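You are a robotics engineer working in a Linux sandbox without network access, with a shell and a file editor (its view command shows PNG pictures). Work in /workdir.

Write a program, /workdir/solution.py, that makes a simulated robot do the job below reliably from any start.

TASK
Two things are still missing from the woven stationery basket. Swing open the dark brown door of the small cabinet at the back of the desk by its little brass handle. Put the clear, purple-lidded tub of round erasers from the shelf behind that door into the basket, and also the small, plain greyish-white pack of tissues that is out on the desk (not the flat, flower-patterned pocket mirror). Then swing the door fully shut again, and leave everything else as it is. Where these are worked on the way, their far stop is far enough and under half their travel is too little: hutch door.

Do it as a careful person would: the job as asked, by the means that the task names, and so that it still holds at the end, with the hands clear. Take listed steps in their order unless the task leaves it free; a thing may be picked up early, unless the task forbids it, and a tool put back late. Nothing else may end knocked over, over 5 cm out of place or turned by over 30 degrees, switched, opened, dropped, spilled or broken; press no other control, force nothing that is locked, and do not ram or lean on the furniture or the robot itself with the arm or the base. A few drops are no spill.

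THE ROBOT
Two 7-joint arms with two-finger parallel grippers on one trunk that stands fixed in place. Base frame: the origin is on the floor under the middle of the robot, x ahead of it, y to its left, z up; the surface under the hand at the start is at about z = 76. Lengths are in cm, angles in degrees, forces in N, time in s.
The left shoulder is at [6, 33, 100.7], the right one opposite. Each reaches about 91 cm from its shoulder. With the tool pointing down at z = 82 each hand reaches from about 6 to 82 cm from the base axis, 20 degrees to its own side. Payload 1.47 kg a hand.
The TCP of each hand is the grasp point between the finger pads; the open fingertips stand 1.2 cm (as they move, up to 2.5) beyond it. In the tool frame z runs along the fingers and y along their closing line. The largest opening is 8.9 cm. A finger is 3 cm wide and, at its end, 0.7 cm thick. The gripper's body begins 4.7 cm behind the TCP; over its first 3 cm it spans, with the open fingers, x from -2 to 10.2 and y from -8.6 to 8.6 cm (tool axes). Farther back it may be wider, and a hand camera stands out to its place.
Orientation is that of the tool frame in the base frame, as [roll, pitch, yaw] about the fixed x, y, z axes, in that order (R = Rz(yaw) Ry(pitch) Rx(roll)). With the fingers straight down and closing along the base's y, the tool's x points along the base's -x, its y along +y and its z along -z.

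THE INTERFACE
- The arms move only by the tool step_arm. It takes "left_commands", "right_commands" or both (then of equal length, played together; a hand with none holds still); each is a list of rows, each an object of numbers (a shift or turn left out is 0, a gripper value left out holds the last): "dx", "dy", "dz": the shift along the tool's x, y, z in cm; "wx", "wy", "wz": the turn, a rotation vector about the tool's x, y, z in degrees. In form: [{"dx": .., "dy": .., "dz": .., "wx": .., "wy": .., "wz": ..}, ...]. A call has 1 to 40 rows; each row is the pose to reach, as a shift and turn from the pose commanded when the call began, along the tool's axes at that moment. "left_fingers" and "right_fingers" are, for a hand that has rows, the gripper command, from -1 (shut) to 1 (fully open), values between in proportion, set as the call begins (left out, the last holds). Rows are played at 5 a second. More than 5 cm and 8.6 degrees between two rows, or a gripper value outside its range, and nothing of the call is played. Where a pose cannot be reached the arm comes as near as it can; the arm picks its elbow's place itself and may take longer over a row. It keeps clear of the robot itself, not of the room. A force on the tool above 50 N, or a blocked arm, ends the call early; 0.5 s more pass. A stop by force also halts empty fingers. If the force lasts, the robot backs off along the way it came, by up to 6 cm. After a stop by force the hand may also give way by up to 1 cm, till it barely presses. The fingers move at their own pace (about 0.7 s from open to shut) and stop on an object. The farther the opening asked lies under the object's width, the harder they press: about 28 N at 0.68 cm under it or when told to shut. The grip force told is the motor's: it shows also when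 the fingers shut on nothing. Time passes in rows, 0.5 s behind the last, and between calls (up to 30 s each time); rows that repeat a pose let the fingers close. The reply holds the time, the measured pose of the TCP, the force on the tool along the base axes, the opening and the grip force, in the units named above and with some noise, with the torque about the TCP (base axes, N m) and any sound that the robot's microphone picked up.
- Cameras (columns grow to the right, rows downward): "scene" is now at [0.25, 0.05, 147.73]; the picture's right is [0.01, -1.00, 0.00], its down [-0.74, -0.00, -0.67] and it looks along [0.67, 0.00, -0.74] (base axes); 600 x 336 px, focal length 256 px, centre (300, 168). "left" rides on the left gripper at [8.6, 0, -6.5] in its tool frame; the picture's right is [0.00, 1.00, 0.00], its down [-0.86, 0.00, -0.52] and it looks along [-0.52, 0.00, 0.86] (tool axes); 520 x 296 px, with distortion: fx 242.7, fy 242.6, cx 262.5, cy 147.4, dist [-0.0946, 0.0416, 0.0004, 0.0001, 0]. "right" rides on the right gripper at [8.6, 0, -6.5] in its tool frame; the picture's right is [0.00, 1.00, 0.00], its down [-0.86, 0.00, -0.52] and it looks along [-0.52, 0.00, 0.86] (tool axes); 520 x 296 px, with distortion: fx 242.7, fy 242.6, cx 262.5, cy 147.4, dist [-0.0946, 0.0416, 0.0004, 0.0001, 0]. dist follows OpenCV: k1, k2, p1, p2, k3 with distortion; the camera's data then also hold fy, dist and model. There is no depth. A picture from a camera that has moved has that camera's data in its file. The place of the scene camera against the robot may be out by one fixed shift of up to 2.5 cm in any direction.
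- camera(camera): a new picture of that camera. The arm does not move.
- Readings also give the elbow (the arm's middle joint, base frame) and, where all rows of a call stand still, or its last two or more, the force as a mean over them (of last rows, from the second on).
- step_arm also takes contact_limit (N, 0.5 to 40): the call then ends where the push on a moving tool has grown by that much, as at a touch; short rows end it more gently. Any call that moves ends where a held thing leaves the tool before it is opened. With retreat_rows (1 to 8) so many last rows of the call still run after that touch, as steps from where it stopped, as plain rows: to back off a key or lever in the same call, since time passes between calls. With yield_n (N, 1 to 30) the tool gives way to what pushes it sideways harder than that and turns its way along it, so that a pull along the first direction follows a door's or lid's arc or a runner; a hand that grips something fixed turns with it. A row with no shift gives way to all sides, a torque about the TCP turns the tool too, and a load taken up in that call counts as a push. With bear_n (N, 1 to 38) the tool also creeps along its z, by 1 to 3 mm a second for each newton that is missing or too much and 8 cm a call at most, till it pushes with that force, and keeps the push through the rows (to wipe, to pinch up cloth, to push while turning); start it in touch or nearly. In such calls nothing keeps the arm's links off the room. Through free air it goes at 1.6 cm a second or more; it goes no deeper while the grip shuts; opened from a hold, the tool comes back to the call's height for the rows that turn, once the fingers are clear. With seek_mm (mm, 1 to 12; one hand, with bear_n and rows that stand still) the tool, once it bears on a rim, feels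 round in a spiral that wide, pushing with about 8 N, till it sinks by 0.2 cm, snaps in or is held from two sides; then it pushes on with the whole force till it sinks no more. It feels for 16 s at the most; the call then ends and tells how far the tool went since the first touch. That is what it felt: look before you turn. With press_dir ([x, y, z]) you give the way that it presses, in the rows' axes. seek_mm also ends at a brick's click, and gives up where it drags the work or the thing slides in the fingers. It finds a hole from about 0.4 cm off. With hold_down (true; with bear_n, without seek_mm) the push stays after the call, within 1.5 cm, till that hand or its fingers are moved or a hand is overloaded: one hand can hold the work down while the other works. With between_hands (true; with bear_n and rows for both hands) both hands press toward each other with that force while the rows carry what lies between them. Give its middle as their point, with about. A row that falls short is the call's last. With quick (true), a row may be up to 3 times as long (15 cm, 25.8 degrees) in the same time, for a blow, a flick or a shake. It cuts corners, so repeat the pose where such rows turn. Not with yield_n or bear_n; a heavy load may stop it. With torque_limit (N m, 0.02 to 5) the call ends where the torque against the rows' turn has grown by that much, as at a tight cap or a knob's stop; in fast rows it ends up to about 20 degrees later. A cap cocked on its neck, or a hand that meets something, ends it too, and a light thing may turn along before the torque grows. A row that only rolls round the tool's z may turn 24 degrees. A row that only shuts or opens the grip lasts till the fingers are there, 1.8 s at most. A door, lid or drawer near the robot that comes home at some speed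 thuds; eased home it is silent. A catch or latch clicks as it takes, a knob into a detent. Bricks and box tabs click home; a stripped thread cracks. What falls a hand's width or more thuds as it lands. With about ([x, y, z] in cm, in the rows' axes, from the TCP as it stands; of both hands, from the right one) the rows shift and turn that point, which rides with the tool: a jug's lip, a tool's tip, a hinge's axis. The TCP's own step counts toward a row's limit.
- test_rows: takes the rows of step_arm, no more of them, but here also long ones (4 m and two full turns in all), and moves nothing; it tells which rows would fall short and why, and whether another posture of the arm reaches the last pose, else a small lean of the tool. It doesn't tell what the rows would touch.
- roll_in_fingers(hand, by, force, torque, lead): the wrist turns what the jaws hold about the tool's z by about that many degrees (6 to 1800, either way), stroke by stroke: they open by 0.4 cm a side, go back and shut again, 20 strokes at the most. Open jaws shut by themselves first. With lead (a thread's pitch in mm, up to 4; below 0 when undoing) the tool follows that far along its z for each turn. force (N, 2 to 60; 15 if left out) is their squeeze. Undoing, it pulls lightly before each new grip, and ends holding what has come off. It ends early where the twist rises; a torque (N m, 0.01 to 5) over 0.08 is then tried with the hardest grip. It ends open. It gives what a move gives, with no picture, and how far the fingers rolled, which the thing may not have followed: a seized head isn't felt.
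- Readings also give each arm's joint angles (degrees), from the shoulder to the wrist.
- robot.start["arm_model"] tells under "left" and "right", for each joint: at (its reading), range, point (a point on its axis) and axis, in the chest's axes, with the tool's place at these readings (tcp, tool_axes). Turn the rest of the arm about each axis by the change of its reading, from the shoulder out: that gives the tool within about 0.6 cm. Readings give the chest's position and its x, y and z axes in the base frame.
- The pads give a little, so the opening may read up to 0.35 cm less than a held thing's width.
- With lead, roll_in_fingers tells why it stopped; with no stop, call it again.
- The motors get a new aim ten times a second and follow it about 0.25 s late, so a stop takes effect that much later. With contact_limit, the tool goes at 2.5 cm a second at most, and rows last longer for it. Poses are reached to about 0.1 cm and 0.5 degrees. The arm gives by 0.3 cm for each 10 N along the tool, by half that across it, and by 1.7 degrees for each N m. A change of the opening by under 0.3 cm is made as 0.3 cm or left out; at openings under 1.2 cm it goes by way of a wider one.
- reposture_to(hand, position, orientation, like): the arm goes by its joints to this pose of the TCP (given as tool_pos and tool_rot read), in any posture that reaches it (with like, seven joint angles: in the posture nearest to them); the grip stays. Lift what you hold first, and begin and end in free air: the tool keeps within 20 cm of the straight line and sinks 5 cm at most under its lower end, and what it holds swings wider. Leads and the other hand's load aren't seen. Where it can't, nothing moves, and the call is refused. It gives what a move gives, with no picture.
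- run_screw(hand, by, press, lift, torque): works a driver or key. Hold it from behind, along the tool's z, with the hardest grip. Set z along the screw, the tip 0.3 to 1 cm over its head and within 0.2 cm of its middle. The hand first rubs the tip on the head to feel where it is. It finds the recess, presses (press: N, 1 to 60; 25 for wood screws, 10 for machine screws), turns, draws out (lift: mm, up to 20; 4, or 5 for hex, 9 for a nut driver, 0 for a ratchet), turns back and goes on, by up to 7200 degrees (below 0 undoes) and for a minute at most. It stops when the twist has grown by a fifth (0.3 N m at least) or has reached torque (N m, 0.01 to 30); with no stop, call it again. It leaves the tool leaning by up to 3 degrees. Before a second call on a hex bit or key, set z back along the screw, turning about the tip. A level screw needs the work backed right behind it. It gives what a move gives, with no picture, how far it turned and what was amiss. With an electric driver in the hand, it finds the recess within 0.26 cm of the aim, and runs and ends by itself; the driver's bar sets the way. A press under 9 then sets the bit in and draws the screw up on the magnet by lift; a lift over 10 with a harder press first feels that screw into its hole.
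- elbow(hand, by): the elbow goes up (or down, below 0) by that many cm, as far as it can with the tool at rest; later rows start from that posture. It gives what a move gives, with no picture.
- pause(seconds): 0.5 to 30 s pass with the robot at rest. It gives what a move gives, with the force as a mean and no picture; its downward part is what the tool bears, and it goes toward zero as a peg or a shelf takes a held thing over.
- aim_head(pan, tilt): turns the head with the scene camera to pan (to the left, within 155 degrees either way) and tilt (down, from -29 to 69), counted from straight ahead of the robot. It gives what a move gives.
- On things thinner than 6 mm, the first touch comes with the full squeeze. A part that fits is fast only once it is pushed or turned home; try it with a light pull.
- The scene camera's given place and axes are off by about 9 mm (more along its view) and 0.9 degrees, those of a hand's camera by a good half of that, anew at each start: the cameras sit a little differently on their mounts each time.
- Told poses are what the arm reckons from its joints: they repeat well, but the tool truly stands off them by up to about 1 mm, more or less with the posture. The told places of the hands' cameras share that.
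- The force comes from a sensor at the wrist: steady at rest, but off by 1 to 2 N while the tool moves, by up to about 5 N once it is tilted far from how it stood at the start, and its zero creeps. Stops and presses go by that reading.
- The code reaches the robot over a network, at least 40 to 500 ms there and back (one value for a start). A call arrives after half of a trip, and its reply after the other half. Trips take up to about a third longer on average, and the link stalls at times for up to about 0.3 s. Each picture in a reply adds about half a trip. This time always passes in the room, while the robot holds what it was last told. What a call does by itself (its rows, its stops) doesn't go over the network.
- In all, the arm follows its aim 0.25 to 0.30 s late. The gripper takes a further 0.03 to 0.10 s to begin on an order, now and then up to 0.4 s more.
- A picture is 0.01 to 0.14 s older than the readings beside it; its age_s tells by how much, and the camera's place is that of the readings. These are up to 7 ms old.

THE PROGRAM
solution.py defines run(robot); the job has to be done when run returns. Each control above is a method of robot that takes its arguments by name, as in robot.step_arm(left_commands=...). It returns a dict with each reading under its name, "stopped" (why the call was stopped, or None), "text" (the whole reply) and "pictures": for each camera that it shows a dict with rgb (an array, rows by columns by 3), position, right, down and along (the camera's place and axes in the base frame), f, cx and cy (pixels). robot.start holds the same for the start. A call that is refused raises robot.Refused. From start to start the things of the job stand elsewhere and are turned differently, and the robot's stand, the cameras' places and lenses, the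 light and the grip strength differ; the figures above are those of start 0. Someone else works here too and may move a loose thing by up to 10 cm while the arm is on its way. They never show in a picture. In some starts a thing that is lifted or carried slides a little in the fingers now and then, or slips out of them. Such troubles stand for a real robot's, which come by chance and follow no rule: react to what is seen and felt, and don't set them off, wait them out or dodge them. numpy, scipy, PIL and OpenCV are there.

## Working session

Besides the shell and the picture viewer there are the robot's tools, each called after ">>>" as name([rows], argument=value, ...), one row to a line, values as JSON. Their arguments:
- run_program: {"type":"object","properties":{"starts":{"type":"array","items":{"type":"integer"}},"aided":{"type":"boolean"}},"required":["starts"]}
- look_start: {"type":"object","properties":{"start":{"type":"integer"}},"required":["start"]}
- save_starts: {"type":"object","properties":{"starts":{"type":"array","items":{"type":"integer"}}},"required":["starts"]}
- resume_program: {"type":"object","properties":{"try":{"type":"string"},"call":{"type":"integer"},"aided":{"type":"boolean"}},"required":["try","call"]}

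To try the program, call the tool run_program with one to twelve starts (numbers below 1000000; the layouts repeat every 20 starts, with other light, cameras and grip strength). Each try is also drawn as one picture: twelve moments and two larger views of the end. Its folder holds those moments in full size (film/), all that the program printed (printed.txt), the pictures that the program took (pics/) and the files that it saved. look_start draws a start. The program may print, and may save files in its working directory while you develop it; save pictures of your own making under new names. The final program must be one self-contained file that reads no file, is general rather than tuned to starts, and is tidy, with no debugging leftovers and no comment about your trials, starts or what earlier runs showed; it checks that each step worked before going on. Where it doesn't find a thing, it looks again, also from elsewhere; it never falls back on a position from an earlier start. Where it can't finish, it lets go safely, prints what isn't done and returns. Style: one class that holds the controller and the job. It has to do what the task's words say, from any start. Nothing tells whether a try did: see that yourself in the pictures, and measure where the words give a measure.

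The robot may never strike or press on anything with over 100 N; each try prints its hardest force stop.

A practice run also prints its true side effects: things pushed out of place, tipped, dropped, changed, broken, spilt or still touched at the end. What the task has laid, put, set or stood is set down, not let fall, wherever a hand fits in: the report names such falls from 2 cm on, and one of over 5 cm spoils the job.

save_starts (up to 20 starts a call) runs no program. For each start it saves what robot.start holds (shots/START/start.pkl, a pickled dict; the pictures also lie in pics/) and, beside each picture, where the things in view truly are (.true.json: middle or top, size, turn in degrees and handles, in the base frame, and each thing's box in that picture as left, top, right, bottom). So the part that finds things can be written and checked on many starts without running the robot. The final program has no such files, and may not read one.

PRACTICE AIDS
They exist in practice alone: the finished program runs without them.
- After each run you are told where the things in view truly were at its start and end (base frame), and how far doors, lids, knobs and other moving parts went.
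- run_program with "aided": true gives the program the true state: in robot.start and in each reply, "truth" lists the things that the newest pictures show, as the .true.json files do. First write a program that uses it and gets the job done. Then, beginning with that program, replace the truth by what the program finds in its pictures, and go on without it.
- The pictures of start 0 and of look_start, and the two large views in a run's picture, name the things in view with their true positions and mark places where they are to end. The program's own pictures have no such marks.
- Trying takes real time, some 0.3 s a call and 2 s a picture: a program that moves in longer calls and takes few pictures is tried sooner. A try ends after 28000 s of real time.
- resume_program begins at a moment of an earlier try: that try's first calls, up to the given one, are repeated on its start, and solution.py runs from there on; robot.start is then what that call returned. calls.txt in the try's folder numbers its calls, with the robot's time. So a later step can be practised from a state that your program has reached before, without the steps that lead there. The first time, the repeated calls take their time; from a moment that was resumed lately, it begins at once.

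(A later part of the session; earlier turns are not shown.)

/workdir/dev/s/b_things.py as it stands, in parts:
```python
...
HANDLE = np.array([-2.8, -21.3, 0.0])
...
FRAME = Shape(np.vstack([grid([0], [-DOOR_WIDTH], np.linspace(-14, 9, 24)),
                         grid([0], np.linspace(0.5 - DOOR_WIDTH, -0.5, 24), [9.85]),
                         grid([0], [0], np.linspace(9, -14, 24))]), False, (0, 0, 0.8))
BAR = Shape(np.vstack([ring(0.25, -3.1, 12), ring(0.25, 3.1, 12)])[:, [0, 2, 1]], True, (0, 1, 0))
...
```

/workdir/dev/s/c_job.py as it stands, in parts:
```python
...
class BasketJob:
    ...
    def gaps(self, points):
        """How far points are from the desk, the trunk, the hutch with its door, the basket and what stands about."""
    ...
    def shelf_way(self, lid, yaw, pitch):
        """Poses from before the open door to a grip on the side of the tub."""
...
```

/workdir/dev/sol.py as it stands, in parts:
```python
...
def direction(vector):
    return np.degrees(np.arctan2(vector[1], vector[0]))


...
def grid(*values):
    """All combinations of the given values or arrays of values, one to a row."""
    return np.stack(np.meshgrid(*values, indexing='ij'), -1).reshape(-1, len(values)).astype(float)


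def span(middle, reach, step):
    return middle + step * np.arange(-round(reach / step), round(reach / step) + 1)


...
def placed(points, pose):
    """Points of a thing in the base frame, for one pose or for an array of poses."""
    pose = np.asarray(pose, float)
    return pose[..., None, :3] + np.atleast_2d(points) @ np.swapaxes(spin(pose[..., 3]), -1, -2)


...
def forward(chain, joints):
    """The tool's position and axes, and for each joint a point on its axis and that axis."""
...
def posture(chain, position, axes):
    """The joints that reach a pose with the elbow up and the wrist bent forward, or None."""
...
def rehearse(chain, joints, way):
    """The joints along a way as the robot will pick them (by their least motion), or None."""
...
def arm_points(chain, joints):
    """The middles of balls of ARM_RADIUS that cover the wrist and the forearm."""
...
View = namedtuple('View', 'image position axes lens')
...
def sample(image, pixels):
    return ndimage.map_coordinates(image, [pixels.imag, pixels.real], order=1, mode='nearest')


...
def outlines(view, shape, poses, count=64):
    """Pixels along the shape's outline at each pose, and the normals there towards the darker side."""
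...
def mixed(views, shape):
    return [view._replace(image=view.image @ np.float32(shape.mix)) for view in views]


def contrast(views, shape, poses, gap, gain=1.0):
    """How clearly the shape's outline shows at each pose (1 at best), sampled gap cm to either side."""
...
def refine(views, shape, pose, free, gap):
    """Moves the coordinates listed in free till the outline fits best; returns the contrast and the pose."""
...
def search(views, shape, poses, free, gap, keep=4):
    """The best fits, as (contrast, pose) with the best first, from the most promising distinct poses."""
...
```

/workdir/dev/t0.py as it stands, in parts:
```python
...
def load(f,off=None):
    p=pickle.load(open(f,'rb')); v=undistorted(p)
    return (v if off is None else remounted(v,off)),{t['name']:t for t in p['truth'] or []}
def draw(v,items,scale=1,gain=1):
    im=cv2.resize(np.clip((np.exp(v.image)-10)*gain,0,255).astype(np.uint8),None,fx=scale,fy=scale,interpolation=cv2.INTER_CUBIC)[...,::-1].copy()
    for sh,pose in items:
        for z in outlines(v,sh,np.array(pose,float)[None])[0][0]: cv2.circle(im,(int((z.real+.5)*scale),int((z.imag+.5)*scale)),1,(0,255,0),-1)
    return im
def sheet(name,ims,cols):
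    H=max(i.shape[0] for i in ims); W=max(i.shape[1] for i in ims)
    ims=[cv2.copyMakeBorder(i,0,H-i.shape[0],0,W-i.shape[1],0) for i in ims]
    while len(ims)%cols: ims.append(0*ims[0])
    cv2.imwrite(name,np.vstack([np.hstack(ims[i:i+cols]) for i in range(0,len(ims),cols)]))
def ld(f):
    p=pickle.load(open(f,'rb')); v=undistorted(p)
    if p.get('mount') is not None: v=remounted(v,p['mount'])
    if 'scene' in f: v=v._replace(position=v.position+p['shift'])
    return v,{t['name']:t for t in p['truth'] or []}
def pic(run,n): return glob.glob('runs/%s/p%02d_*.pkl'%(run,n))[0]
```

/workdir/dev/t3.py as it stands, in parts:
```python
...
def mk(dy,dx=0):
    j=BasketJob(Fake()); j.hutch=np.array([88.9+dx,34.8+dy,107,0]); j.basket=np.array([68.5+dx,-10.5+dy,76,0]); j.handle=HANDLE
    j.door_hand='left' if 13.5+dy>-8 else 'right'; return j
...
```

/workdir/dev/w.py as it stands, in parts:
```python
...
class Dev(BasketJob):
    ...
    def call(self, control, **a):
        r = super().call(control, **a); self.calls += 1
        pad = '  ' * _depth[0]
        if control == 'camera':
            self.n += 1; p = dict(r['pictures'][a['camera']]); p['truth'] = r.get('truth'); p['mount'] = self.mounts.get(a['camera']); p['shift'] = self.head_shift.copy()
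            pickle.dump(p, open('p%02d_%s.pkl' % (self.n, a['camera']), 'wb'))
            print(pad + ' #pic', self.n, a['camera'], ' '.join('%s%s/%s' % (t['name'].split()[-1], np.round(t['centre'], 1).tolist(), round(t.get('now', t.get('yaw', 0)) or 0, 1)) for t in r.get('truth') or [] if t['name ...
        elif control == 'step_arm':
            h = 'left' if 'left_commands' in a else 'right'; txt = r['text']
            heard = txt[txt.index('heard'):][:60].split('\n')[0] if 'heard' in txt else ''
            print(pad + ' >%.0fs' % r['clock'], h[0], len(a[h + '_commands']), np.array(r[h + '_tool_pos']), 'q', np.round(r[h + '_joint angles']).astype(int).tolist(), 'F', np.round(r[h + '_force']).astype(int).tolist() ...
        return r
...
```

>>> run_program(starts=[1,2,3,4,5,8,14,16,18,19], aided=true)

```text
start 1: the program ran to its end; ended at 269 s after 125 calls; force stops 0; side effects: none; picture: runs/018_start1/film.png
truly, at the start (base frame, cm): hutch door middle [89.6, 11.0, 104.5], turned to 0.0 degrees (shut 0.0, open 100.0); woven basket middle [68.3, -20.6, 80.9], turned -90.0 degrees; mini tissue pack middle [42.4, -0.1, 79.7], turned 3.0 degrees
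truly, at the end (base frame, cm): hutch door middle [89.6, 11.0, 104.5], turned to 0.0 degrees (shut 0.0, open 100.0); woven basket middle [68.3, -20.6, 80.9], turned -90.0 degrees; mini tissue pack middle [63.1, -18.1, 81.9], turned -90.0 degrees
truly, parts that move: hutch door turns from 0 (shut) to 100 (open) degrees: 0 at the start, 0 to 98.9 on the way, 0 at the end; tomato gift tag turns from -40 (shut) to 40 (open) degrees: -0 at the start, -0 to -0 on the way, -0 at the end; tie-dye memo pad cover turns from 0 (shut) to 190 (open) degrees: -0 at the start, -0 to -0 on the way, -0 at the end; biscuit clip lever turns from 0 (shut) to 16 (open) degrees: -0 at the start, -0 to -0 on the way, -0 at the end; lemon print bag clip lever turns from 0 (shut) to 20 (open) degrees: -0 at the start, -0 to -0 on the way, -0 at the end; grey floral bag clip lever turns from 0 (shut) to 20 (open) degrees: -0 at the start, -0 to -0 on the way, -0 at the end; correction tape supply reel turns from 0 (shut) to 360 (open) degrees: -0 at the start, -0 to -0 on the way, -0 at the end; blue pocket notebook cover turns from 0 (shut) to 175 (open) degrees: -0 at the start, -0 to -0 on the way, -0 at the end

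start 2: the program ran to its end; ended at 345 s after 172 calls; force stops 0; side effects: none; picture: runs/018_start2/film.png
truly, at the start (base frame, cm): hutch door middle [89.6, 11.0, 104.5], turned to 0.0 degrees (shut 0.0, open 100.0); woven basket middle [68.3, -20.6, 80.9], turned -90.0 degrees; mini tissue pack middle [35.1, -0.5, 79.7], turned -116.0 degrees
truly, at the end (base frame, cm): hutch door middle [89.6, 11.0, 104.5], turned to 0.0 degrees (shut 0.0, open 100.0); eraser tub middle [62.2, -32.1, 80.5], turned 116.0 degrees; woven basket middle [68.3, -20.6, 80.9], turned -90.0 degrees; mini tissue pack middle [66.9, -33.3, 81.3], turned 59.0 degrees
truly, parts that move: hutch door turns from 0 (shut) to 100 (open) degrees: 0 at the start, 0 to 100 on the way, 0 at the end; tomato gift tag turns from -40 (shut) to 40 (open) degrees: -0 at the start, -0 to -0 on the way, -0 at the end; lemon print bag clip lever turns from 0 (shut) to 20 (open) degrees: -0 at the start, -0 to -0 on the way, -0 at the end; biscuit clip lever turns from 0 (shut) to 16 (open) degrees: -0 at the start, -0 to -0 on the way, -0 at the end; grey floral bag clip lever turns from 0 (shut) to 20 (open) degrees: -0 at the start, -0 to -0 on the way, -0 at the end; correction tape supply reel turns from 0 (shut) to 360 (open) degrees: -0 at the start, -0 to -0 on the way, 0 at the end; blue pocket notebook cover turns from 0 (shut) to 175 (open) degrees: -0 at the start, -0 to -0 on the way, -0 at the end; rainbow pocket notebook cover turns from 0 (shut) to 175 (open) degrees: -0 at the start, -0 to -0 on the way, -0 at the end

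start 3: the program ran to its end; ended at 368 s after 170 calls; force stops 0; side effects: none; picture: runs/018_start3/film.png
truly, at the start (base frame, cm): hutch door middle [89.6, 21.1, 104.5], turned to 0.0 degrees (shut 0.0, open 100.0); woven basket middle [68.3, -10.5, 80.9], turned -90.0 degrees; mini tissue pack middle [30.9, 11.7, 79.7], turned -103.0 degrees
truly, at the end (base frame, cm): hutch door middle [89.6, 21.1, 104.5], turned to 0.0 degrees (shut 0.0, open 100.0); eraser tub middle [62.4, -21.8, 80.5], turned 135.0 degrees; woven basket middle [68.3, -10.5, 80.9], turned -90.0 degrees; mini tissue pack middle [66.1, -25.0, 82.1], turned 44.0 degrees
truly, parts that move: hutch door turns from 0 (shut) to 100 (open) degrees: 0 at the start, 0 to 99 on the way, 0 at the end; tomato gift tag turns from -40 (shut) to 40 (open) degrees: -0 at the start, -0 to -0 on the way, -0 at the end; biscuit clip lever turns from 0 (shut) to 16 (open) degrees: -0 at the start, -0 to -0 on the way, -0 at the end; lemon print bag clip lever turns from 0 (shut) to 20 (open) degrees: -0 at the start, -0 to -0 on the way, -0 at the end; grey floral bag clip lever turns from 0 (shut) to 20 (open) degrees: -0 at the start, -0 to -0 on the way, -0 at the end; correction tape supply reel turns from 0 (shut) to 360 (open) degrees: -0 at the start, -0 to -0 on the way, -0 at the end; blue pocket notebook cover turns from 0 (shut) to 175 (open) degrees: -0 at the start, -0 to -0 on the way, -0 at the end; rainbow pocket notebook cover turns from 0 (shut) to 175 (open) degrees: -0 at the start, -0 to -0 on the way, -0 at the end

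start 4: the program ran to its end; ended at 333 s after 165 calls; force stops 0; side effects: none; picture: runs/018_start4/film.png
truly, at the start (base frame, cm): hutch door middle [89.6, 21.1, 104.5], turned to 0.0 degrees (shut 0.0, open 100.0); woven basket middle [68.3, -10.5, 80.9], turned -90.0 degrees; mini tissue pack middle [38.2, 8.8, 79.7], turned 109.0 degrees
truly, at the end (base frame, cm): hutch door middle [89.6, 21.1, 104.5], turned to 0.0 degrees (shut 0.0, open 100.0); eraser tub middle [63.4, -14.6, 81.6], turned -124.0 degrees; woven basket middle [68.3, -10.5, 80.9], turned -90.0 degrees; mini tissue pack middle [65.0, -21.5, 78.9], turned -130.0 degrees
truly, parts that move: hutch door turns from 0 (shut) to 100 (open) degrees: 0 at the start, 0 to 98.9 on the way, 0 at the end; tomato gift tag turns from -40 (shut) to 40 (open) degrees: -0 at the start, -0 to -0 on the way, -0 at the end; tie-dye memo pad cover turns from 0 (shut) to 190 (open) degrees: -0 at the start, -0 to -0 on the way, -0 at the end; biscuit clip lever turns from 0 (shut) to 16 (open) degrees: -0 at the start, -0 to 3.6 on the way, -0 at the end; lemon print bag clip lever turns from 0 (shut) to 20 (open) degrees: -0 at the start, -0 to -0 on the way, -0 at the end; grey floral bag clip lever turns from 0 (shut) to 20 (open) degrees: -0 at the start, -0 to -0 on the way, -0 at the end; correction tape supply reel turns from 0 (shut) to 360 (open) degrees: -0 at the start, -0 to -0 on the way, -0 at the end; blue pocket notebook cover turns from 0 (shut) to 175 (open) degrees: -0 at the start, -0 to -0 on the way, -0 at the end

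start 5: the program ran to its end; ended at 344 s after 172 calls; force stops 0; side effects: none; picture: runs/018_start5/film.png
truly, at the start (base frame, cm): hutch door middle [89.6, 26.0, 104.5], turned to 0.0 degrees (shut 0.0, open 100.0); woven basket middle [68.3, -5.6, 80.9], turned -90.0 degrees; mini tissue pack middle [36.2, 14.0, 79.7], turned -48.0 degrees
truly, at the end (base frame, cm): hutch door middle [89.6, 26.0, 104.5], turned to 0.0 degrees (shut 0.0, open 100.0); eraser tub middle [62.8, -17.0, 80.5], turned 124.0 degrees; woven basket middle [68.3, -5.6, 80.9], turned -90.0 degrees; mini tissue pack middle [65.8, -19.4, 82.0], turned 37.0 degrees
truly, parts that move: hutch door turns from 0 (shut) to 100 (open) degrees: 0 at the start, 0 to 99.1 on the way, 0 at the end; tomato gift tag turns from -40 (shut) to 40 (open) degrees: -0 at the start, -0 to -0 on the way, -0 at the end; lemon print bag clip lever turns from 0 (shut) to 20 (open) degrees: -0 at the start, -0 to -0 on the way, -0 at the end; biscuit clip lever turns from 0 (shut) to 16 (open) degrees: -0 at the start, -0 to -0 on the way, -0 at the end; grey floral bag clip lever turns from 0 (shut) to 20 (open) degrees: -0 at the start, -0 to -0 on the way, -0 at the end; correction tape supply reel turns from 0 (shut) to 360 (open) degrees: -0 at the start, -0 to -0 on the way, 0 at the end; blue pocket notebook cover turns from 0 (shut) to 175 (open) degrees: -0 at the start, -0 to -0 on the way, -0 at the end; rainbow pocket notebook cover turns from 0 (shut) to 175 (open) degrees: -0 at the start, -0 to -0 on the way, -0 at the end

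start 8: the program ran to its end; ended at 962 s after 442 calls; force stops 0; side effects: none; picture: runs/018_start8/film.png
truly, at the start (base frame, cm): hutch door middle [89.6, 21.0, 104.5], turned to 0.0 degrees (shut 0.0, open 100.0); woven basket middle [68.3, -10.6, 80.9], turned -90.0 degrees; mini tissue pack middle [38.1, 11.0, 79.7], turned 110.0 degrees
truly, at the end (base frame, cm): hutch door middle [89.6, 21.0, 104.5], turned to 0.0 degrees (shut 0.0, open 100.0); eraser tub middle [62.9, -21.6, 80.5], turned 87.0 degrees; woven basket middle [68.3, -10.6, 80.9], turned -90.0 degrees; mini tissue pack middle [46.1, -30.1, 79.7], turned 30.0 degrees
truly, parts that move: hutch door turns from 0 (shut) to 100 (open) degrees: 0 at the start, 0 to 99 on the way, 0 at the end; tomato gift tag turns from -40 (shut) to 40 (open) degrees: -0 at the start, -0 to -0 on the way, -0 at the end; biscuit clip lever turns from 0 (shut) to 16 (open) degrees: -0 at the start, -0 to -0 on the way, -0 at the end; lemon print bag clip lever turns from 0 (shut) to 20 (open) degrees: -0 at the start, -0 to -0 on the way, -0 at the end; grey floral bag clip lever turns from 0 (shut) to 20 (open) degrees: -0 at the start, -0 to -0 on the way, -0 at the end; correction tape supply reel turns from 0 (shut) to 360 (open) degrees: -0 at the start, -0 to -0 on the way, -0 at the end; blue pocket notebook cover turns from 0 (shut) to 175 (open) degrees: -0 at the start, -0 to -0 on the way, -0 at the end; rainbow pocket notebook cover turns from 0 (shut) to 175 (open) degrees: -0 at the start, -0 to -0 on the way, -0 at the end

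start 14: the program ran to its end; ended at 933 s after 452 calls; force stops 0; side effects: none; picture: runs/018_start14/film.png
truly, at the start (base frame, cm): hutch door middle [89.6, 26.1, 104.5], turned to 0.0 degrees (shut 0.0, open 100.0); woven basket middle [68.3, -5.5, 80.9], turned -90.0 degrees; mini tissue pack middle [36.0, 15.4, 79.7], turned -137.0 degrees
truly, at the end (base frame, cm): hutch door middle [89.6, 26.1, 104.5], turned to 0.0 degrees (shut 0.0, open 100.0); woven basket middle [68.3, -5.5, 80.9], turned -90.0 degrees; mini tissue pack middle [64.9, -17.3, 78.9], turned -108.0 degrees
truly, parts that move: hutch door turns from 0 (shut) to 100 (open) degrees: 0 at the start, 0 to 99 on the way, 0 at the end; tomato gift tag turns from -40 (shut) to 40 (open) degrees: -0 at the start, -0 to -0 on the way, -0 at the end; lemon print bag clip lever turns from 0 (shut) to 20 (open) degrees: -0 at the start, -0 to -0 on the way, -0 at the end; biscuit clip lever turns from 0 (shut) to 16 (open) degrees: -0 at the start, -0 to 4.1 on the way, -0 at the end; grey floral bag clip lever turns from 0 (shut) to 20 (open) degrees: -0 at the start, -0 to -0 on the way, -0 at the end; correction tape supply reel turns from 0 (shut) to 360 (open) degrees: -0 at the start, -0 to -0 on the way, -0 at the end; blue pocket notebook cover turns from 0 (shut) to 175 (open) degrees: -0 at the start, -0 to -0 on the way, -0 at the end; rainbow pocket notebook cover turns from 0 (shut) to 175 (open) degrees: -0 at the start, -0 to -0 on the way, -0 at the end

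start 16: the program ran to its end; ended at 191 s after 106 calls; force stops 0; side effects: none; picture: runs/018_start16/film.png
truly, at the start (base frame, cm): hutch door middle [89.6, -8.9, 104.5], turned to 0.0 degrees (shut 0.0, open 100.0); woven basket middle [68.3, -40.5, 80.9], turned -90.0 degrees; mini tissue pack middle [34.7, -18.7, 79.7], turned -128.0 degrees
truly, at the end (base frame, cm): hutch door middle [89.6, -8.9, 104.5], turned to 0.0 degrees (shut 0.0, open 100.0); woven basket middle [68.3, -40.5, 80.9], turned -90.0 degrees; mini tissue pack middle [62.4, -53.1, 78.7], turned 58.0 degrees
truly, parts that move: hutch door turns from 0 (shut) to 100 (open) degrees: 0 at the start, 0 to 91.1 on the way, 0 at the end; tomato gift tag turns from -40 (shut) to 40 (open) degrees: -0 at the start, -0 to -0 on the way, -0 at the end; tie-dye memo pad cover turns from 0 (shut) to 190 (open) degrees: -0 at the start, -0 to -0 on the way, -0 at the end; floral notebook cover turns from 0 (shut) to 185 (open) degrees: -0 at the start, -0 to -0 on the way, -0 at the end; biscuit clip lever turns from 0 (shut) to 16 (open) degrees: -0 at the start, -0 to 3.6 on the way, -0 at the end; lemon print bag clip lever turns from 0 (shut) to 20 (open) degrees: -0 at the start, -0 to -0 on the way, -0 at the end; grey floral bag clip lever turns from 0 (shut) to 20 (open) degrees: -0 at the start, -0 to -0 on the way, -0 at the end; correction tape supply reel turns from 0 (shut) to 360 (open) degrees: -0 at the start, -0 to -0 on the way, -0 at the end

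start 18: the program ran to its end; ended at 250 s after 121 calls; force stops 0; side effects: none; picture: runs/018_start18/film.png
truly, at the start (base frame, cm): hutch door middle [89.6, 26.1, 104.5], turned to 0.0 degrees (shut 0.0, open 100.0); woven basket middle [68.3, -5.5, 80.9], turned -90.0 degrees; mini tissue pack middle [40.4, 13.4, 79.7], turned 15.0 degrees
truly, at the end (base frame, cm): hutch door middle [89.6, 26.1, 104.5], turned to 0.0 degrees (shut 0.0, open 100.0); woven basket middle [68.3, -5.5, 80.9], turned -90.0 degrees; mini tissue pack middle [62.2, -18.2, 78.4], turned 61.0 degrees
truly, parts that move: hutch door turns from 0 (shut) to 100 (open) degrees: 0 at the start, 0 to 100 on the way, 0 at the end; tomato gift tag turns from -40 (shut) to 40 (open) degrees: -0 at the start, -0 to -0 on the way, -0 at the end; biscuit clip lever turns from 0 (shut) to 16 (open) degrees: -0 at the start, -0 to 3.4 on the way, -0 at the end; lemon print bag clip lever turns from 0 (shut) to 20 (open) degrees: -0 at the start, -0 to -0 on the way, -0 at the end; grey floral bag clip lever turns from 0 (shut) to 20 (open) degrees: -0 at the start, -0 to -0 on the way, -0 at the end; correction tape supply reel turns from 0 (shut) to 360 (open) degrees: -0 at the start, -0 to -0 on the way, -0 at the end; blue pocket notebook cover turns from 0 (shut) to 175 (open) degrees: -0 at the start, -0 to -0 on the way, -0 at the end; rainbow pocket notebook cover turns from 0 (shut) to 175 (open) degrees: -0 at the start, -0 to -0 on the way, -0 at the end

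start 19: the program ran to its end; ended at 386 s after 198 calls; force stops 0; side effects: none; picture: runs/018_start19/film.png
truly, at the start (base frame, cm): hutch door middle [89.6, 16.1, 104.5], turned to 0.0 degrees (shut 0.0, open 100.0); woven basket middle [68.3, -15.5, 80.9], turned -90.0 degrees; mini tissue pack middle [30.1, 3.9, 79.7], turned 172.0 degrees
truly, at the end (base frame, cm): hutch door middle [89.6, 16.1, 104.5], turned to 0.0 degrees (shut 0.0, open 100.0); eraser tub middle [62.6, -26.9, 80.5], turned 106.0 degrees; woven basket middle [68.3, -15.5, 80.9], turned -90.0 degrees; mini tissue pack middle [63.2, -13.7, 79.7], turned 89.0 degrees
truly, parts that move: hutch door turns from 0 (shut) to 100 (open) degrees: 0 at the start, 0 to 98.4 on the way, 0 at the end; tomato gift tag turns from -40 (shut) to 40 (open) degrees: -0 at the start, -0 to -0 on the way, -0 at the end; lemon print bag clip lever turns from 0 (shut) to 20 (open) degrees: -0 at the start, -0 to -0 on the way, -0 at the end; biscuit clip lever turns from 0 (shut) to 16 (open) degrees: -0 at the start, -0 to -0 on the way, -0 at the end; grey floral bag clip lever turns from 0 (shut) to 20 (open) degrees: -0 at the start, -0 to -0 on the way, -0 at the end; correction tape supply reel turns from 0 (shut) to 360 (open) degrees: -0 at the start, -0 to -0 on the way, 0 at the end; blue pocket notebook cover turns from 0 (shut) to 175 (open) degrees: -0 at the start, -0 to -0 on the way, -0 at the end; rainbow pocket notebook cover turns from 0 (shut) to 175 (open) degrees: -0 at the start, -0 to -0 on the way, -0 at the end
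```

```bash
cd /workdir && cat > dev/sum.sh <<'EOF'
#!/bin/bash
# sum.sh run-index [pattern]
for d in /workdir/runs/$1_start*; do echo "== $(basename $d)"; grep -E "${2:-^HUTCH|^ANGLE|!! (move|pick|put|fetch|set_|swing|sight|survey|carry)|done|Traceback|Error|STOP}" $d/printed.txt | grep -v 'as much as was asked' | cut -c1-${3:-170} | sed 's/^ *//' | uniq | awk '/^ANGLE/{printf "%s ",$2; a=1; next}{if(a)print ""; a=0; print}' | head -${4:-14}; done
EOF
chmod +x dev/sum.sh; dev/sum.sh 018 '^HUTCH|^ANGLE|^(Door|Eraser|Tissue|Giving)|done|Traceback|STOP'; for d in runs/018_start*; do grep -m1 BASKET $d/printed.txt; done
```

```text
== 018_start1
HUTCH [88.9, 24.87, 107.08, -0.24] [-2.8, -20.96, -0.05] shift [-0.61, 1.12, -0.97]
96.4 
Eraser tub: there is no room to reach the tub on its shelf.
96.4 0.1 -0.4 
Not done: stow the eraser tub.
== 018_start14
HUTCH [89.01, 39.9, 107.0, -0.45] [-2.8, -21.11, -0.01] shift [-0.78, -0.46, -0.09]
96.5 
Tissue pack: the right arm fell short of its goal.
98.9 2.0 -1.0 
Not done: stow the tissue pack.
== 018_start16
HUTCH [89.42, 5.13, 107.16, -3.99] [-2.75, -21.97, 0.24] shift [-2.12, 0.33, -1.3]
85.0 
Eraser tub: there is no room to reach the tub on its shelf.
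85.0 0.0 -0.3 
Not done: stow the eraser tub.
== 018_start18
HUTCH [90.4, 39.84, 107.36, -1.39] [-2.81, -20.99, -0.82] shift [1.78, 1.57, 0.3]
96.1 
Eraser tub: there is no room to reach the tub on its shelf.
96.1 2.0 -1.9 
Not done: stow the eraser tub.
== 018_start19
HUTCH [88.88, 30.25, 107.08, -0.19] [-2.8, -21.16, -0.25] shift [0.95, 1.02, -1.71]
95.8 97.9 
>269s r 18 [ 45.6  -1.7 102.3] q [14, 5, 24, 103, 3, 72, -61] F [0, 0, 0] w4.28/0 STOP stopped in row 7 (right hand): the held thing left the tool; the commanded p
Tissue pack: the right hand lost what it held.
98.1 1.9 -1.1 
All done.
== 018_start2
HUTCH [88.87, 24.88, 107.13, -0.16] [-2.8, -21.02, -0.08] shift [0.27, 0.84, -1.18]
96.7 101.3 
>144s l 2 [92.8 14.4 99. ] q [1, 69, 35, 40, -104, 28, 79] F [0, 1, 0] w4.57/17 STOP stopped in row 2 (left hand): the arm was blocked (forearm on something outsid
Eraser tub: the left arm was stopped: stopped in row 2 (left hand): the arm was blocked (forearm on something outside); the commanded pose is now the measured one.
101.3 2.1 0.1 
All done.
== 018_start3
HUTCH [89.06, 35.22, 107.27, -0.36] [-2.8, -21.22, -0.02] shift [0.24, 1.02, -0.65]
95.8 0.4 -0.3 
All done.
== 018_start4
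HUTCH [88.83, 34.73, 107.29, -0.16] [-2.8, -20.95, 0.03] shift [-1.22, -0.48, -0.68]
96.9 0.2 -0.5 
All done.
== 018_start5
HUTCH [88.81, 39.87, 107.12, -0.15] [-2.8, -21.1, -0.18] shift [1.67, -1.15, -1.25]
96.4 0.3 -0.7 
All done.
== 018_start8
HUTCH [88.92, 34.9, 107.01, -0.36] [-2.8, -21.0, 0.08] shift [-0.94, 0.95, -0.42]
96.8 
Tissue pack: something is in the way of setting down.
96.8 0.0 
Not done: stow the tissue pack.
BASKET [68.13, -20.99, 76.0, 0.0] {'eraser tub': '[-7.6, -6.8, 1.0, -138.18]'} 755
BASKET [68.94, -5.98, 76.0, 0.0] {'eraser tub': '[-9.6, -9.2, 1.0, -136.22]', 'tissue pack': '[-1.8, -12.6, 1.0, 148.82]'} 944
BASKET [68.69, -41.29, 76.0, 0.0] {'eraser tub': '[-6.8, -11.0, 1.0, -121.72]', 'tissue pack': '[-1.6, -12.2, 1.0, 152.53]'} 1001
BASKET [68.4, -6.06, 76.0, 0.0] {'eraser tub': '[-6.2, -10.6, 1.0, -120.32]', 'tissue pack': '[-1.4, -12.2, 1.0, 148.67]'} 953
BASKET [68.42, -16.13, 76.0, 0.0] {'eraser tub': '[-5.8, -11.0, 1.0, -117.8]', 'tissue pack': '[-1.4, -12.6, 1.0, 146.31]'} 1022
BASKET [68.21, -21.83, 76.0, 0.0] {'eraser tub': '[-6.0, -10.2, 1.0, -120.47]', 'tissue pack': '[-1.4, -11.6, 1.0, 149.42]'} 1003
BASKET [68.46, -11.15, 76.0, 0.0] {'eraser tub': '[-6.0, -10.6, 1.0, -119.51]', 'tissue pack': '[-1.4, -12.2, 1.0, 145.71]'} 860
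BASKET [68.57, -11.11, 76.0, 0.0] {'tissue pack': '[-0.8, -11.6, 1.0, 119.05]'} 895
BASKET [68.72, -5.81, 76.0, 0.0] {'eraser tub': '[-6.0, -11.2, 1.0, -118.18]', 'tissue pack': '[-1.6, -12.6, 1.0, 145.01]'} 1035
BASKET [68.27, -10.98, 76.0, 0.0] {'eraser tub': '[-5.6, -10.8, 1.0, -117.41]', 'tissue pack': '[-1.0, -12.2, 1.0, 144.46]'} 1006
```

```bash
cd /workdir && cat > dev/t6.py <<'EOF'
exec(open('dev/t0.py').read())
ims=[]
for run,ns in (('018_start16',(7,8,9)),('018_start18',(12,13,14))):
  for n in ns:
    v,T=ld(pic(run,n)); H=[88.9,T['hutch door']['pivot'][1],107,0]; ims.append(draw(v,[(FRAME,H),(BAR,np.append(placed(HANDLE,H),0))],1.2,1.5))
print(T['hutch door'])
sheet('pics/a.png',ims,3)
EOF
python3 dev/t6.py; for s in 16 18; do grep -E 'mount' runs/018_start$s/printed.txt; awk '/measure_hutch/,/HUTCH/' runs/018_start$s/printed.txt | grep search; done
```

```text
{'name': 'hutch door', 'centre': [89.6, 26.1, 104.5], 'handles': [[86.1, 18.5, 107.0]], 'moves': 'turns', 'axis': [0.0, 0.0, -1.0], 'pivot': [88.9, 39.8, 97.0], 'now': 0.0, 'shut_open': [0.0, 100.0]}
     ~mount [-0.65, 0.08, -0.34, 0.12, 0.56, -0.03] 1143
     ~search 1331 ((0.55,[89.42, 5.13, 107.16, -3.99]),(0.39,[88.63, 4.59, 110.8, 0.92]),(0.15,[89.41, 5.09, 103.83, 0.27])) 0.1s
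     ~search 651 ((0.39,[85.14, -16.6, 107.4, -3.99]),(0.36,[85.14, -17.61, 107.4, -3.99])) 0.0s
     ~mount [-0.45, 0.19, -0.03, -0.28, 0.25, -0.45] 1254
     ~mount [0.12, -0.21, 0.37, 0.52, 0.88, 0.53] 1143
     ~search 1331 ((0.44,[90.4, 39.84, 107.36, -1.39]),(0.35,[89.84, 40.68, 107.3, -0.53]),(0.34,[91.54, 41.79, 107.43, -3.57])) 0.1s
     ~search 651 ((0.45,[87.08, 18.92, 106.54, -1.39]),(0.38,[87.08, 18.39, 106.81, -1.39])) 0.0s
```

View /workdir/pics/a.png

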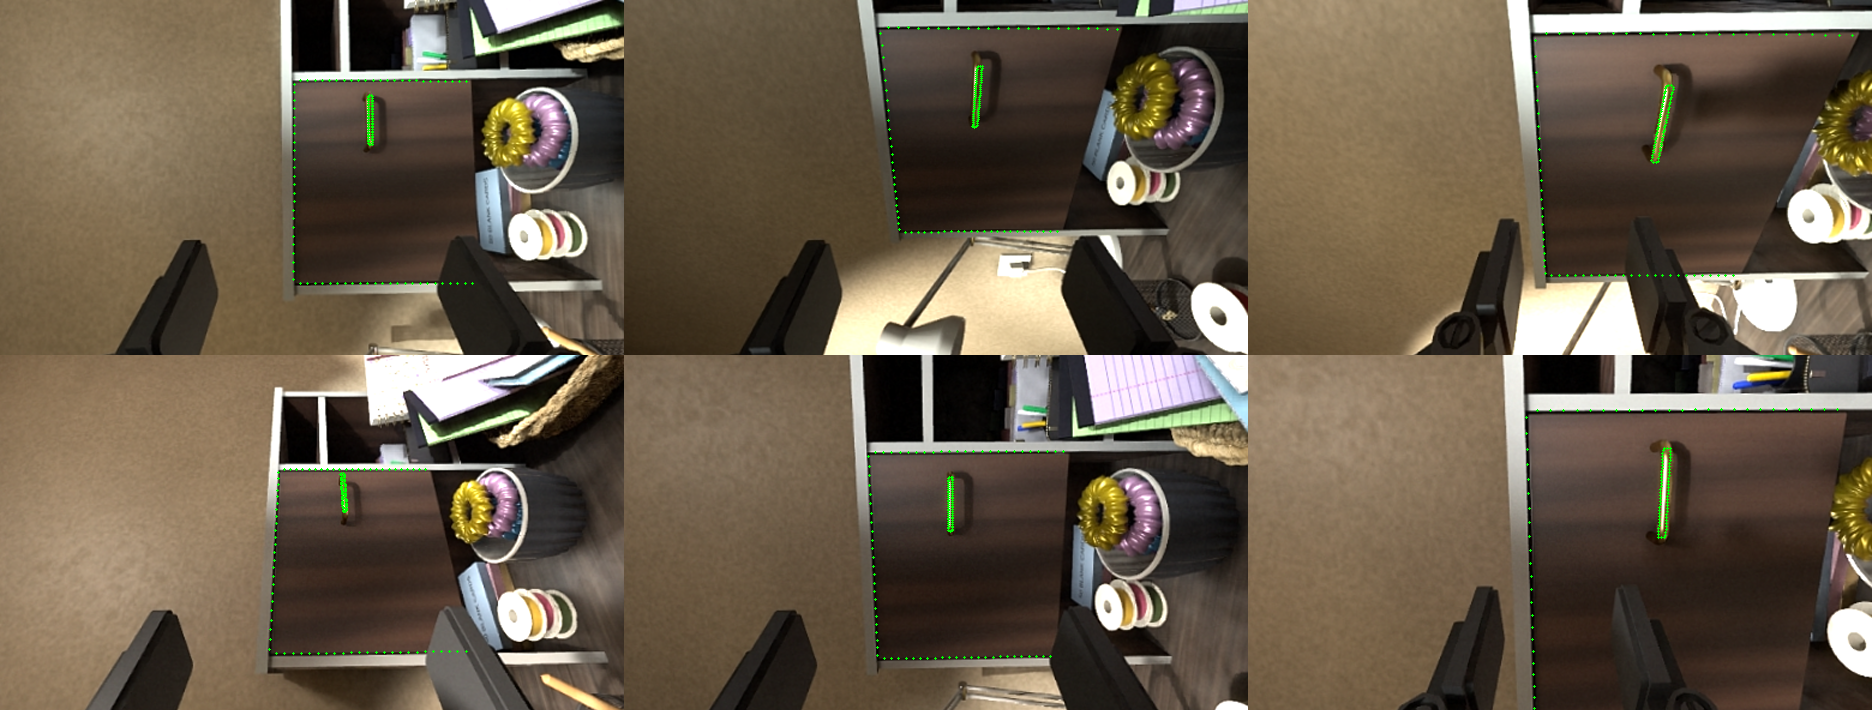

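```bash
cd /workdir && cat > dev/t6.py <<'EOF'
exec(open('dev/t0.py').read())
import re
D=[]
for d in sorted(glob.glob('runs/018_start*')):
    run=d[5:]; txt=open(d+'/printed.txt').read(); blk=txt[txt.index('measure_hutch'):txt.index('HUTCH')]; ns=[int(n) for n in re.findall(r'#pic (\d+)',blk)]
    vs=[ld(pic(run,n)) for n in ns]; H=np.array([88.9,vs[0][1]['hutch door']['pivot'][1],107,0]); vs=[v for v,_ in vs]; D.append((run,vs,H))
pickle.dump([(r,[tuple(v) for v in vs],H) for r,vs,H in D],open('dev/hutch.pkl','wb'))
for run,vs,H in D:
    ms=mixed(vs,FRAME); out=[]
    for v in ms:
        rims,n=outlines(v,FRAME,H[None]); rims,n=rims[0],n[0]; off=np.arange(-5,5.1,.2); im=np.exp(v.image/0.8*.6)
        prof=sample(im,rims[:,None]+n[:,None]*(off-.6))-sample(im,rims[:,None]+n[:,None]*(off+.6))
        dist=np.linalg.norm(placed(FRAME.points,H)-v.position,axis=1)
        o=[]
        for sl in (slice(3,22),slice(27,45),slice(50,66)):
            p=np.median(prof[sl],0); o.append('%5.2f'%(off[p.argmax()]*dist[sl].mean()/243))
        out.append(' '.join(o)+' @%3.0f'%direction(H[:3]+(0,-14,0)-v.position))
    print(run,'%.2f'%contrast(ms[:2],FRAME,H[None],.4)[0],' | '.join(out))
EOF
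python3 dev/t6.py
```

```text
018_start1 0.60  0.04 -0.10 -0.09 @-35 | -0.12 -0.09 -0.13 @  8 | -0.14 -0.06  0.24 @  9
018_start14 0.65  0.04  0.00 -0.12 @-25 |  0.12 -0.03 -0.03 @ 13 |  0.13 -0.02  0.52 @ 19
018_start16 0.44 -0.11 -0.20 -0.07 @ -3 | -0.25 -0.34  0.04 @ 27 | -0.20 -0.12 -0.07 @ 34
018_start18 0.61  0.04 -0.14 -0.25 @-23 |  0.03 -0.16 -0.29 @ 15 |  0.02 -0.15 -0.69 @ 20
018_start19 0.39  0.39 -0.07 -0.58 @-30 |  0.23 -0.10 -0.54 @  9 |  0.26  0.00 -0.03 @ 12
018_start2 0.59  0.00 -0.14 -0.21 @-33 | -0.09 -0.19 -0.14 @  9 | -0.11 -0.06  0.37 @ 11
018_start3 0.36  0.41 -0.24 -0.59 @-27 |  0.31 -0.31 -0.49 @ 12 |  0.16 -0.30 -0.51 @ 15
018_start4 0.53 -0.17 -0.24  0.03 @-29 | -0.12 -0.41  0.03 @ 11 | -0.09 -0.34 -0.28 @ 16
018_start5 0.61 -0.04 -0.14 -0.20 @-25 | -0.03 -0.13 -0.14 @ 11 | -0.04 -0.08  0.44 @ 18
018_start8 0.60  0.04 -0.03 -0.15 @-28 |  0.03 -0.06 -0.03 @ 12 |  0.14 -0.04  0.64 @ 15
```

```bash
cd /workdir && cat > dev/t6.py <<'EOF'
exec(open('dev/t0.py').read())
D=[(r,[View(*v) for v in vs],H) for r,vs,H in pickle.load(open('dev/hutch.pkl','rb'))]
rng=np.random.default_rng(0)
for run,vs,H in D:
    out=[]
    for k in range(3):
        rough=H+np.append(rng.normal(0,1.3,3),0); t=time.time()
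        poses=rough+grid(span(0,5,.5),span(0,5,.5),span(0,4,.5),[0])
        s,p=search(vs[:2],FRAME,poses,(0,1,2),.4,3)[0]
        s2,p2=refine(mixed(vs[:2],FRAME),FRAME,p,(0,1,2,3),.6)
        out.append('%.2f %s'%(s,(p-H)[:3]))
    print(run,*out,'| %.2f'%s2,p2-H,'%.1f'%(time.time()-t))
EOF
python3 dev/t6.py
```

```text
018_start1 0.58 [-0.06  0.04  0.08] 0.58 [-0.06  0.04  0.08] 0.58 [-0.06  0.04  0.08] | 0.62 [-0.01  0.06  0.08 -0.23] 0.3
018_start14 0.65 [0.02 0.08 0.01] 0.65 [0.03 0.08 0.01] 0.65 [0.02 0.07 0.01] | 0.68 [ 0.11  0.1   0.   -0.44] 0.2
018_start16 0.49 [-0.15 -0.1   0.27] 0.49 [-0.16 -0.11  0.27] 0.49 [-0.15 -0.11  0.27] | 0.59 [-0.28 -0.22  0.29  0.87] 0.3
018_start18 0.72 [-0.21  0.14  0.11] 0.72 [-0.2   0.13  0.11] 0.73 [-0.21  0.14  0.11] | 0.44 [-0.16  0.15  0.88 -0.16] 0.3
018_start19 0.54 [-0.07  0.46  0.08] 0.54 [-0.07  0.46  0.07] 0.54 [-0.07  0.46  0.08] | 0.58 [-0.02  0.45  0.08 -0.19] 0.3
018_start2 0.60 [-0.06  0.07  0.13] 0.60 [-0.07  0.07  0.13] 0.60 [-0.06  0.07  0.13] | 0.62 [-0.03  0.08  0.13 -0.16] 0.2
018_start3 0.45 [0.06 0.4  0.28] 0.45 [0.06 0.4  0.28] 0.45 [0.06 0.4  0.28] | 0.54 [ 0.15  0.42  0.27 -0.37] 0.3
018_start4 0.61 [-0.13 -0.07  0.29] 0.61 [-0.13 -0.07  0.29] 0.61 [-0.13 -0.07  0.29] | 0.64 [-0.07 -0.08  0.29 -0.15] 0.3
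018_start5 0.63 [-0.13  0.06  0.12] 0.63 [-0.13  0.06  0.12] 0.63 [-0.12  0.06  0.12] | 0.65 [-0.08  0.08  0.12 -0.16] 0.3
018_start8 0.57 [0.02 0.09 0.03] 0.57 [0.01 0.09 0.03] 0.57 [0.02 0.09 0.03] | 0.62 [ 0.02  0.1   0.01 -0.36] 0.3
```

```bash
cd /workdir && for s in 1 16 18; do grep -m2 -E 'spot_on_shelf \(|= spot_on_shelf' runs/018_start$s/printed.txt | head -1; grep -m1 'tub\[' runs/018_start$s/printed.txt | cut -c1-120; done; awk '/^  *fetch_from_shelf/,/^  *set_on_desk/' runs/018_start2/printed.txt | cut -c1-190 | head -60
```

```text
  = spot_on_shelf ([95.02, 17.72, 100.98, 0.0])
   #pic 16 scene door[75.3, 26.3, 104.5]/98.9 tub[94.0, 17.6, 97.0]/-90.0 basket[68.3, -20.6, 80.9]/-90.0 pack[42.4, -0.
  = spot_on_shelf ([95.93, -16.2, 101.06, 0.0])
     #pic 10 right door[75.2, 4.4, 104.5]/91.0 tub[94.0, -16.2, 97.0]/-90.0 basket[68.3, -40.5, 80.9]/-90.0 pack[34.7, -
  = spot_on_shelf ([96.46, 16.88, 101.26, 0.0])
     #pic 15 left door[75.3, 41.6, 104.5]/100.0 tub[94.0, 16.8, 97.0]/-90.0 basket[68.3, -5.5, 80.9]/-90.0 pack[40.4, 13
    fetch_from_shelf([95.18, 15.02, 101.03, 0.0])
      plan_shelf(left,[95.18, 15.02, 101.03, 0.0])
      = plan_shelf (5,20)
       >125s l 18 [ 48.5  44.6 119.3] q [-24, -31, 18, 124, -29, 56, -4] F [0, 1, 0] w5.69/0  
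       >130s l 20 [ 57.7  13.4 118.3] q [-37, -32, 51, 131, -37, 6, 65] F [1, 1, 0] w5.69/0  
       >134s l 8 [ 76.1  13.3 106. ] q [-11, 25, 35, 97, -111, 32, 109] F [1, 1, 0] w5.69/0  
       #pic 17 left door[75.3, 26.2, 104.5]/98.6 tub[94.0, 14.9, 97.0]/-90.0 basket[68.3, -20.6, 80.9]/-90.0 pack[35.1, -0.5, 79.7]/-116.0
       ~search 169 ((0.97,[93.72, 14.73, 101.35, 0.0]),(0.97,[93.71, 14.73, 101.36, 0.0])) 0.0s
       >136s l 4 [83.5 13.9 99. ] q [-6, 44, 32, 80, -118, 32, 109] F [0, 1, 0] w5.69/0  
       #pic 18 left door[75.3, 26.2, 104.5]/98.6 tub[94.0, 14.9, 97.0]/-90.0 basket[68.3, -20.6, 80.9]/-90.0 pack[35.1, -0.5, 79.7]/-116.0
       ~search 169 ((0.98,[93.96, 14.78, 101.2, 0.0]),(0.98,[93.95, 14.78, 101.21, 0.0])) 0.0s
       >137s l 2 [87.8 14.2 98. ] q [-4, 53, 31, 66, -116, 30, 101] F [1, 1, 0] w5.69/0  
       #pic 19 left door[75.3, 26.2, 104.5]/98.6 tub[94.0, 14.9, 97.0]/-90.0 basket[68.3, -20.6, 80.9]/-90.0 pack[35.1, -0.5, 79.7]/-116.0
       ~search 169 ((0.96,[94.03, 14.77, 101.16, 0.0]),(0.96,[94.02, 14.76, 101.17, 0.0])) 0.0s
       >138s l 1 [87.9 14.2 98. ] q [-4, 54, 31, 65, -116, 30, 100] F [0, 0, 0] w5.69/0  
       >140s l 10 [92.7 14.3 98. ] q [1, 69, 34, 40, -105, 27, 80] F [0, 1, 0] w5.69/0  
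       >141s l 1 [92.7 14.2 98.1] q [1, 69, 35, 41, -105, 27, 80] F [0, 1, 2] w4.57/21  
       >142s l 2 [92.7 14.2 98.2] q [1, 69, 35, 40, -104, 28, 79] F [0, 1, -1] w4.57/17  
       >144s l 2 [92.8 14.4 99. ] q [1, 69, 35, 40, -104, 28, 79] F [0, 1, 0] w4.57/17 STOP stopped in row 2 (left hand): the arm was blocked (forearm on something outside); the commanded po
      !! fetch_from_shelf RuntimeError('the left arm was stopped: stopped in row 2 (left hand): the arm was blocked (forearm on something outside); the commanded pose is now the measured one
    !! carry RuntimeError('the left arm was stopped: stopped in row 2 (left hand): the arm was blocked (forearm on something outside); the commanded pose is now the measured one')
Eraser tub: the left arm was stopped: stopped in row 2 (left hand): the arm was blocked (forearm on something outside); the commanded pose is now the measured one.
  recover()
     >146s l 4 [83.9 13.8 99.1] q [-4, 44, 29, 78, -117, 30, 108] F [0, 1, 0] w4.57/17  
     >147s l 5 [ 74.9  13.1 105.8] q [-8, 22, 31, 100, -110, 31, 112] F [1, 1, -1] w4.57/17  
     >150s l 9 [ 57.9  13.1 118.2] q [-9, -20, 29, 126, -71, 20, 88] F [1, 1, -2] w4.57/17  
    set_on_desk(left)
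```

```bash
cd /workdir && python3 - <<'EOF'
s=open('dev/w.py').read()
s=s.replace("        elif control == 'step_arm':","        elif control == 'elbow':\n            print(pad + ' >elbow', np.round(r[a['hand'] + '_joint angles']).astype(int).tolist(), r['stopped'] or '')\n        elif control == 'step_arm':")
open('dev/w.py','w').write(s)
EOF
cat > dev/t5.py <<'EOF'
__name__='x'
exec(open('dev/t3.py').read())
j=mk(-10); j.door_angle=98.6; c=j.chains['left']
q=np.array([1,69,35,40,-104,28,79.]); P=arm_points(c,q); print(P,j.gaps(P)-4.6,forward(c,q)[2])
lid=np.array([95.18,15.02,101.03,0]); way=j.shelf_way(lid,5,20); print(posture(c,*way[0]))
print(rehearse(c,np.array([-24,-31,18,124,-29,56,-4.]),[way[0]])[-1])
print(rehearse(c,np.array([-11,25,35,97,-111,32,109.]),way[2:])[-1])
EOF
python3 dev/t5.py; for s in 3 4 5 8 14 19; do awk '/^  *fetch_from_shelf/,/^  *set_on_desk/' runs/018_start$s/printed.txt | grep -E '= plan|>' | cut -c1-100 | sed -n '1,4p;8p;11p'; done
```

```text
[[ 68.5  19.7 106.1]
 [ 70.4  21.  111.6]
 [ 61.2  24.6 112.8]
 [ 50.6  27.4 110.4]
 [ 69.7  12.3 107.5]] [ 2.   0.4 -1.8  6.3  9.1] [[  6.   33.  100.7]
 [  6.   33.  100.7]
 [ 33.4  32.5 111.2]
 [ 34.8  29.5 107.2]
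 [ 68.5  19.7 106.1]
 [ 68.5  19.7 106.1]
 [ 78.8  13.1 104.1]]
[ 26.5 -16.6   0.  125.1 -81.8  29.8  92.5]
[-41.3 -35.1  55.1 132.1 -24.4   3.9  55.2]
[   3.4   76.6   38.4   28.6 -101.7   27.3   70.6]
      = plan_shelf (10,25)
       >140s l 18 [ 46.5  46.3 117.7] q [-43, -35, 28, 124, -12, 57, -21] F [0, 0, 0] w5.68/0  
       >146s l 18 [ 57.9  17.3 118.3] q [-17, -24, 33, 128, -50, 20, 70] F [0, -1, 0] w5.68/0  
       >150s l 8 [ 76.1  17.2 106.3] q [-3, 21, 22, 97, -95, 28, 100] F [0, 0, 1] w5.68/0  
       >158s l 10 [92.7 20.1 98.1] q [0, 64, 23, 46, -88, 27, 76] F [0, 0, 0] w5.68/0  
       >164s l 11 [ 75.   17.1 106. ] q [-1, 19, 19, 100, -94, 27, 101] F [0, 0, -1] w4.51/16  
      = plan_shelf (10,20)
       >132s l 18 [ 46.7  47.2 118.6] q [-36, -34, 23, 125, -22, 56, -12] F [0, 0, 0] w5.68/0  
       >138s l 20 [ 57.8  18.  118.2] q [-39, -35, 49, 134, -34, 6, 62] F [0, 0, 0] w5.68/0  
       >143s l 8 [ 76.  18. 106.] q [-1, 20, 18, 99, -107, 28, 112] F [0, 0, 0] w5.68/0  
       >150s l 10 [92.8 21.  98.2] q [0, 63, 20, 48, -99, 24, 88] F [0, 0, 0] w5.68/0  
       >155s l 11 [ 75.   17.9 106.1] q [1, 18, 16, 102, -108, 28, 114] F [0, 0, -1] w4.51/14  
      = plan_shelf (15,25)
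       >130s l 18 [ 44.7  49.1 117.4] q [-52, -38, 30, 126, -7, 57, -26] F [0, 0, 0] w5.68/0  
       >136s l 19 [ 57.7  23.4 118. ] q [-35, -33, 42, 134, -26, 12, 52] F [0, 0, 0] w5.68/0  
       >141s l 8 [ 77.1  23.4 106.1] q [-14, 22, 28, 98, -97, 30, 100] F [0, 0, 0] w5.68/0  
       >149s l 11 [92.8 27.4 98. ] q [-7, 62, 27, 49, -94, 28, 79] F [0, 0, 0] w5.68/0  
       >155s l 11 [ 75.5  22.6 105.9] q [-12, 19, 27, 101, -97, 30, 102] F [0, 0, -1] w4.51/14  
      = plan_shelf (30,20)
       >139s l 19 [ 43.5  46.7 116.3] q [-49, -35, 34, 122, -15, 68, -14] F [0, -1, 0] w5.67/0  
       >145s l 21 [ 57.9  20.1 118. ] q [-43, -33, 58, 124, -45, 32, 83] F [0, -1, 1] w5.67/0  
       >150s l 8 [ 78.4  20.  105.8] q [3, 29, 24, 88, -95, 54, 107] F [-1, -1, 1] w5.67/0  
       >158s l 10 [92.8 28.8 97.8] q [1, 65, 20, 43, -96, 43, 92] F [0, -1, 1] w5.67/0  
       >163s l 11 [ 77.3  19.8 105.8] q [3, 27, 23, 91, -94, 54, 107] F [0, -2, 0] w4.60/16  
      = plan_shelf (-25,20)
       >128s l 17 [ 58.   26.9 117.8] q [-2, -24, 6, 132, 84, 21, -88] F [0, 1, 1] w5.68/0  
       >132s l 8 [ 78.1  26.9 105.9] q [0, 21, 4, 96, 106, 19, -116] F [0, 1, 1] w5.68/0  
       >134s l 4 [84.4 22.8 99. ] q [4, 39, 4, 79, 111, 17, -121] F [0, 1, 0] w5.68/0  
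       >143s l 1 [92.9 18.9 97.7] q [12, 64, -5, 45, 85, 16, -86] F [0, 1, 1] w4.60/12  
      = plan_shelf (10,20)
       >135s l 18 [ 47.2  45.7 118.2] q [-36, -32, 25, 124, -22, 58, -11] F [0, 0, 0] w5.68/0  
       >141s l 21 [ 57.8  14.4 118. ] q [-40, -34, 54, 130, -37, 10, 68] F [0, 0, 1] w5.68/0  
       >146s l 8 [ 76.2  14.3 105.9] q [6, 22, 16, 97, -104, 32, 111] F [0, 0, 0] w5.68/0  
       >152s l 11 [92.6 17.1 97.8] q [5, 65, 18, 44, -95, 26, 87] F [1, 0, 0] w5.68/0  
       >158s l 11 [ 75.   14.  105.8] q [8, 20, 14, 99, -104, 32, 112] F [0, 0, 0] w4.52/12  
```

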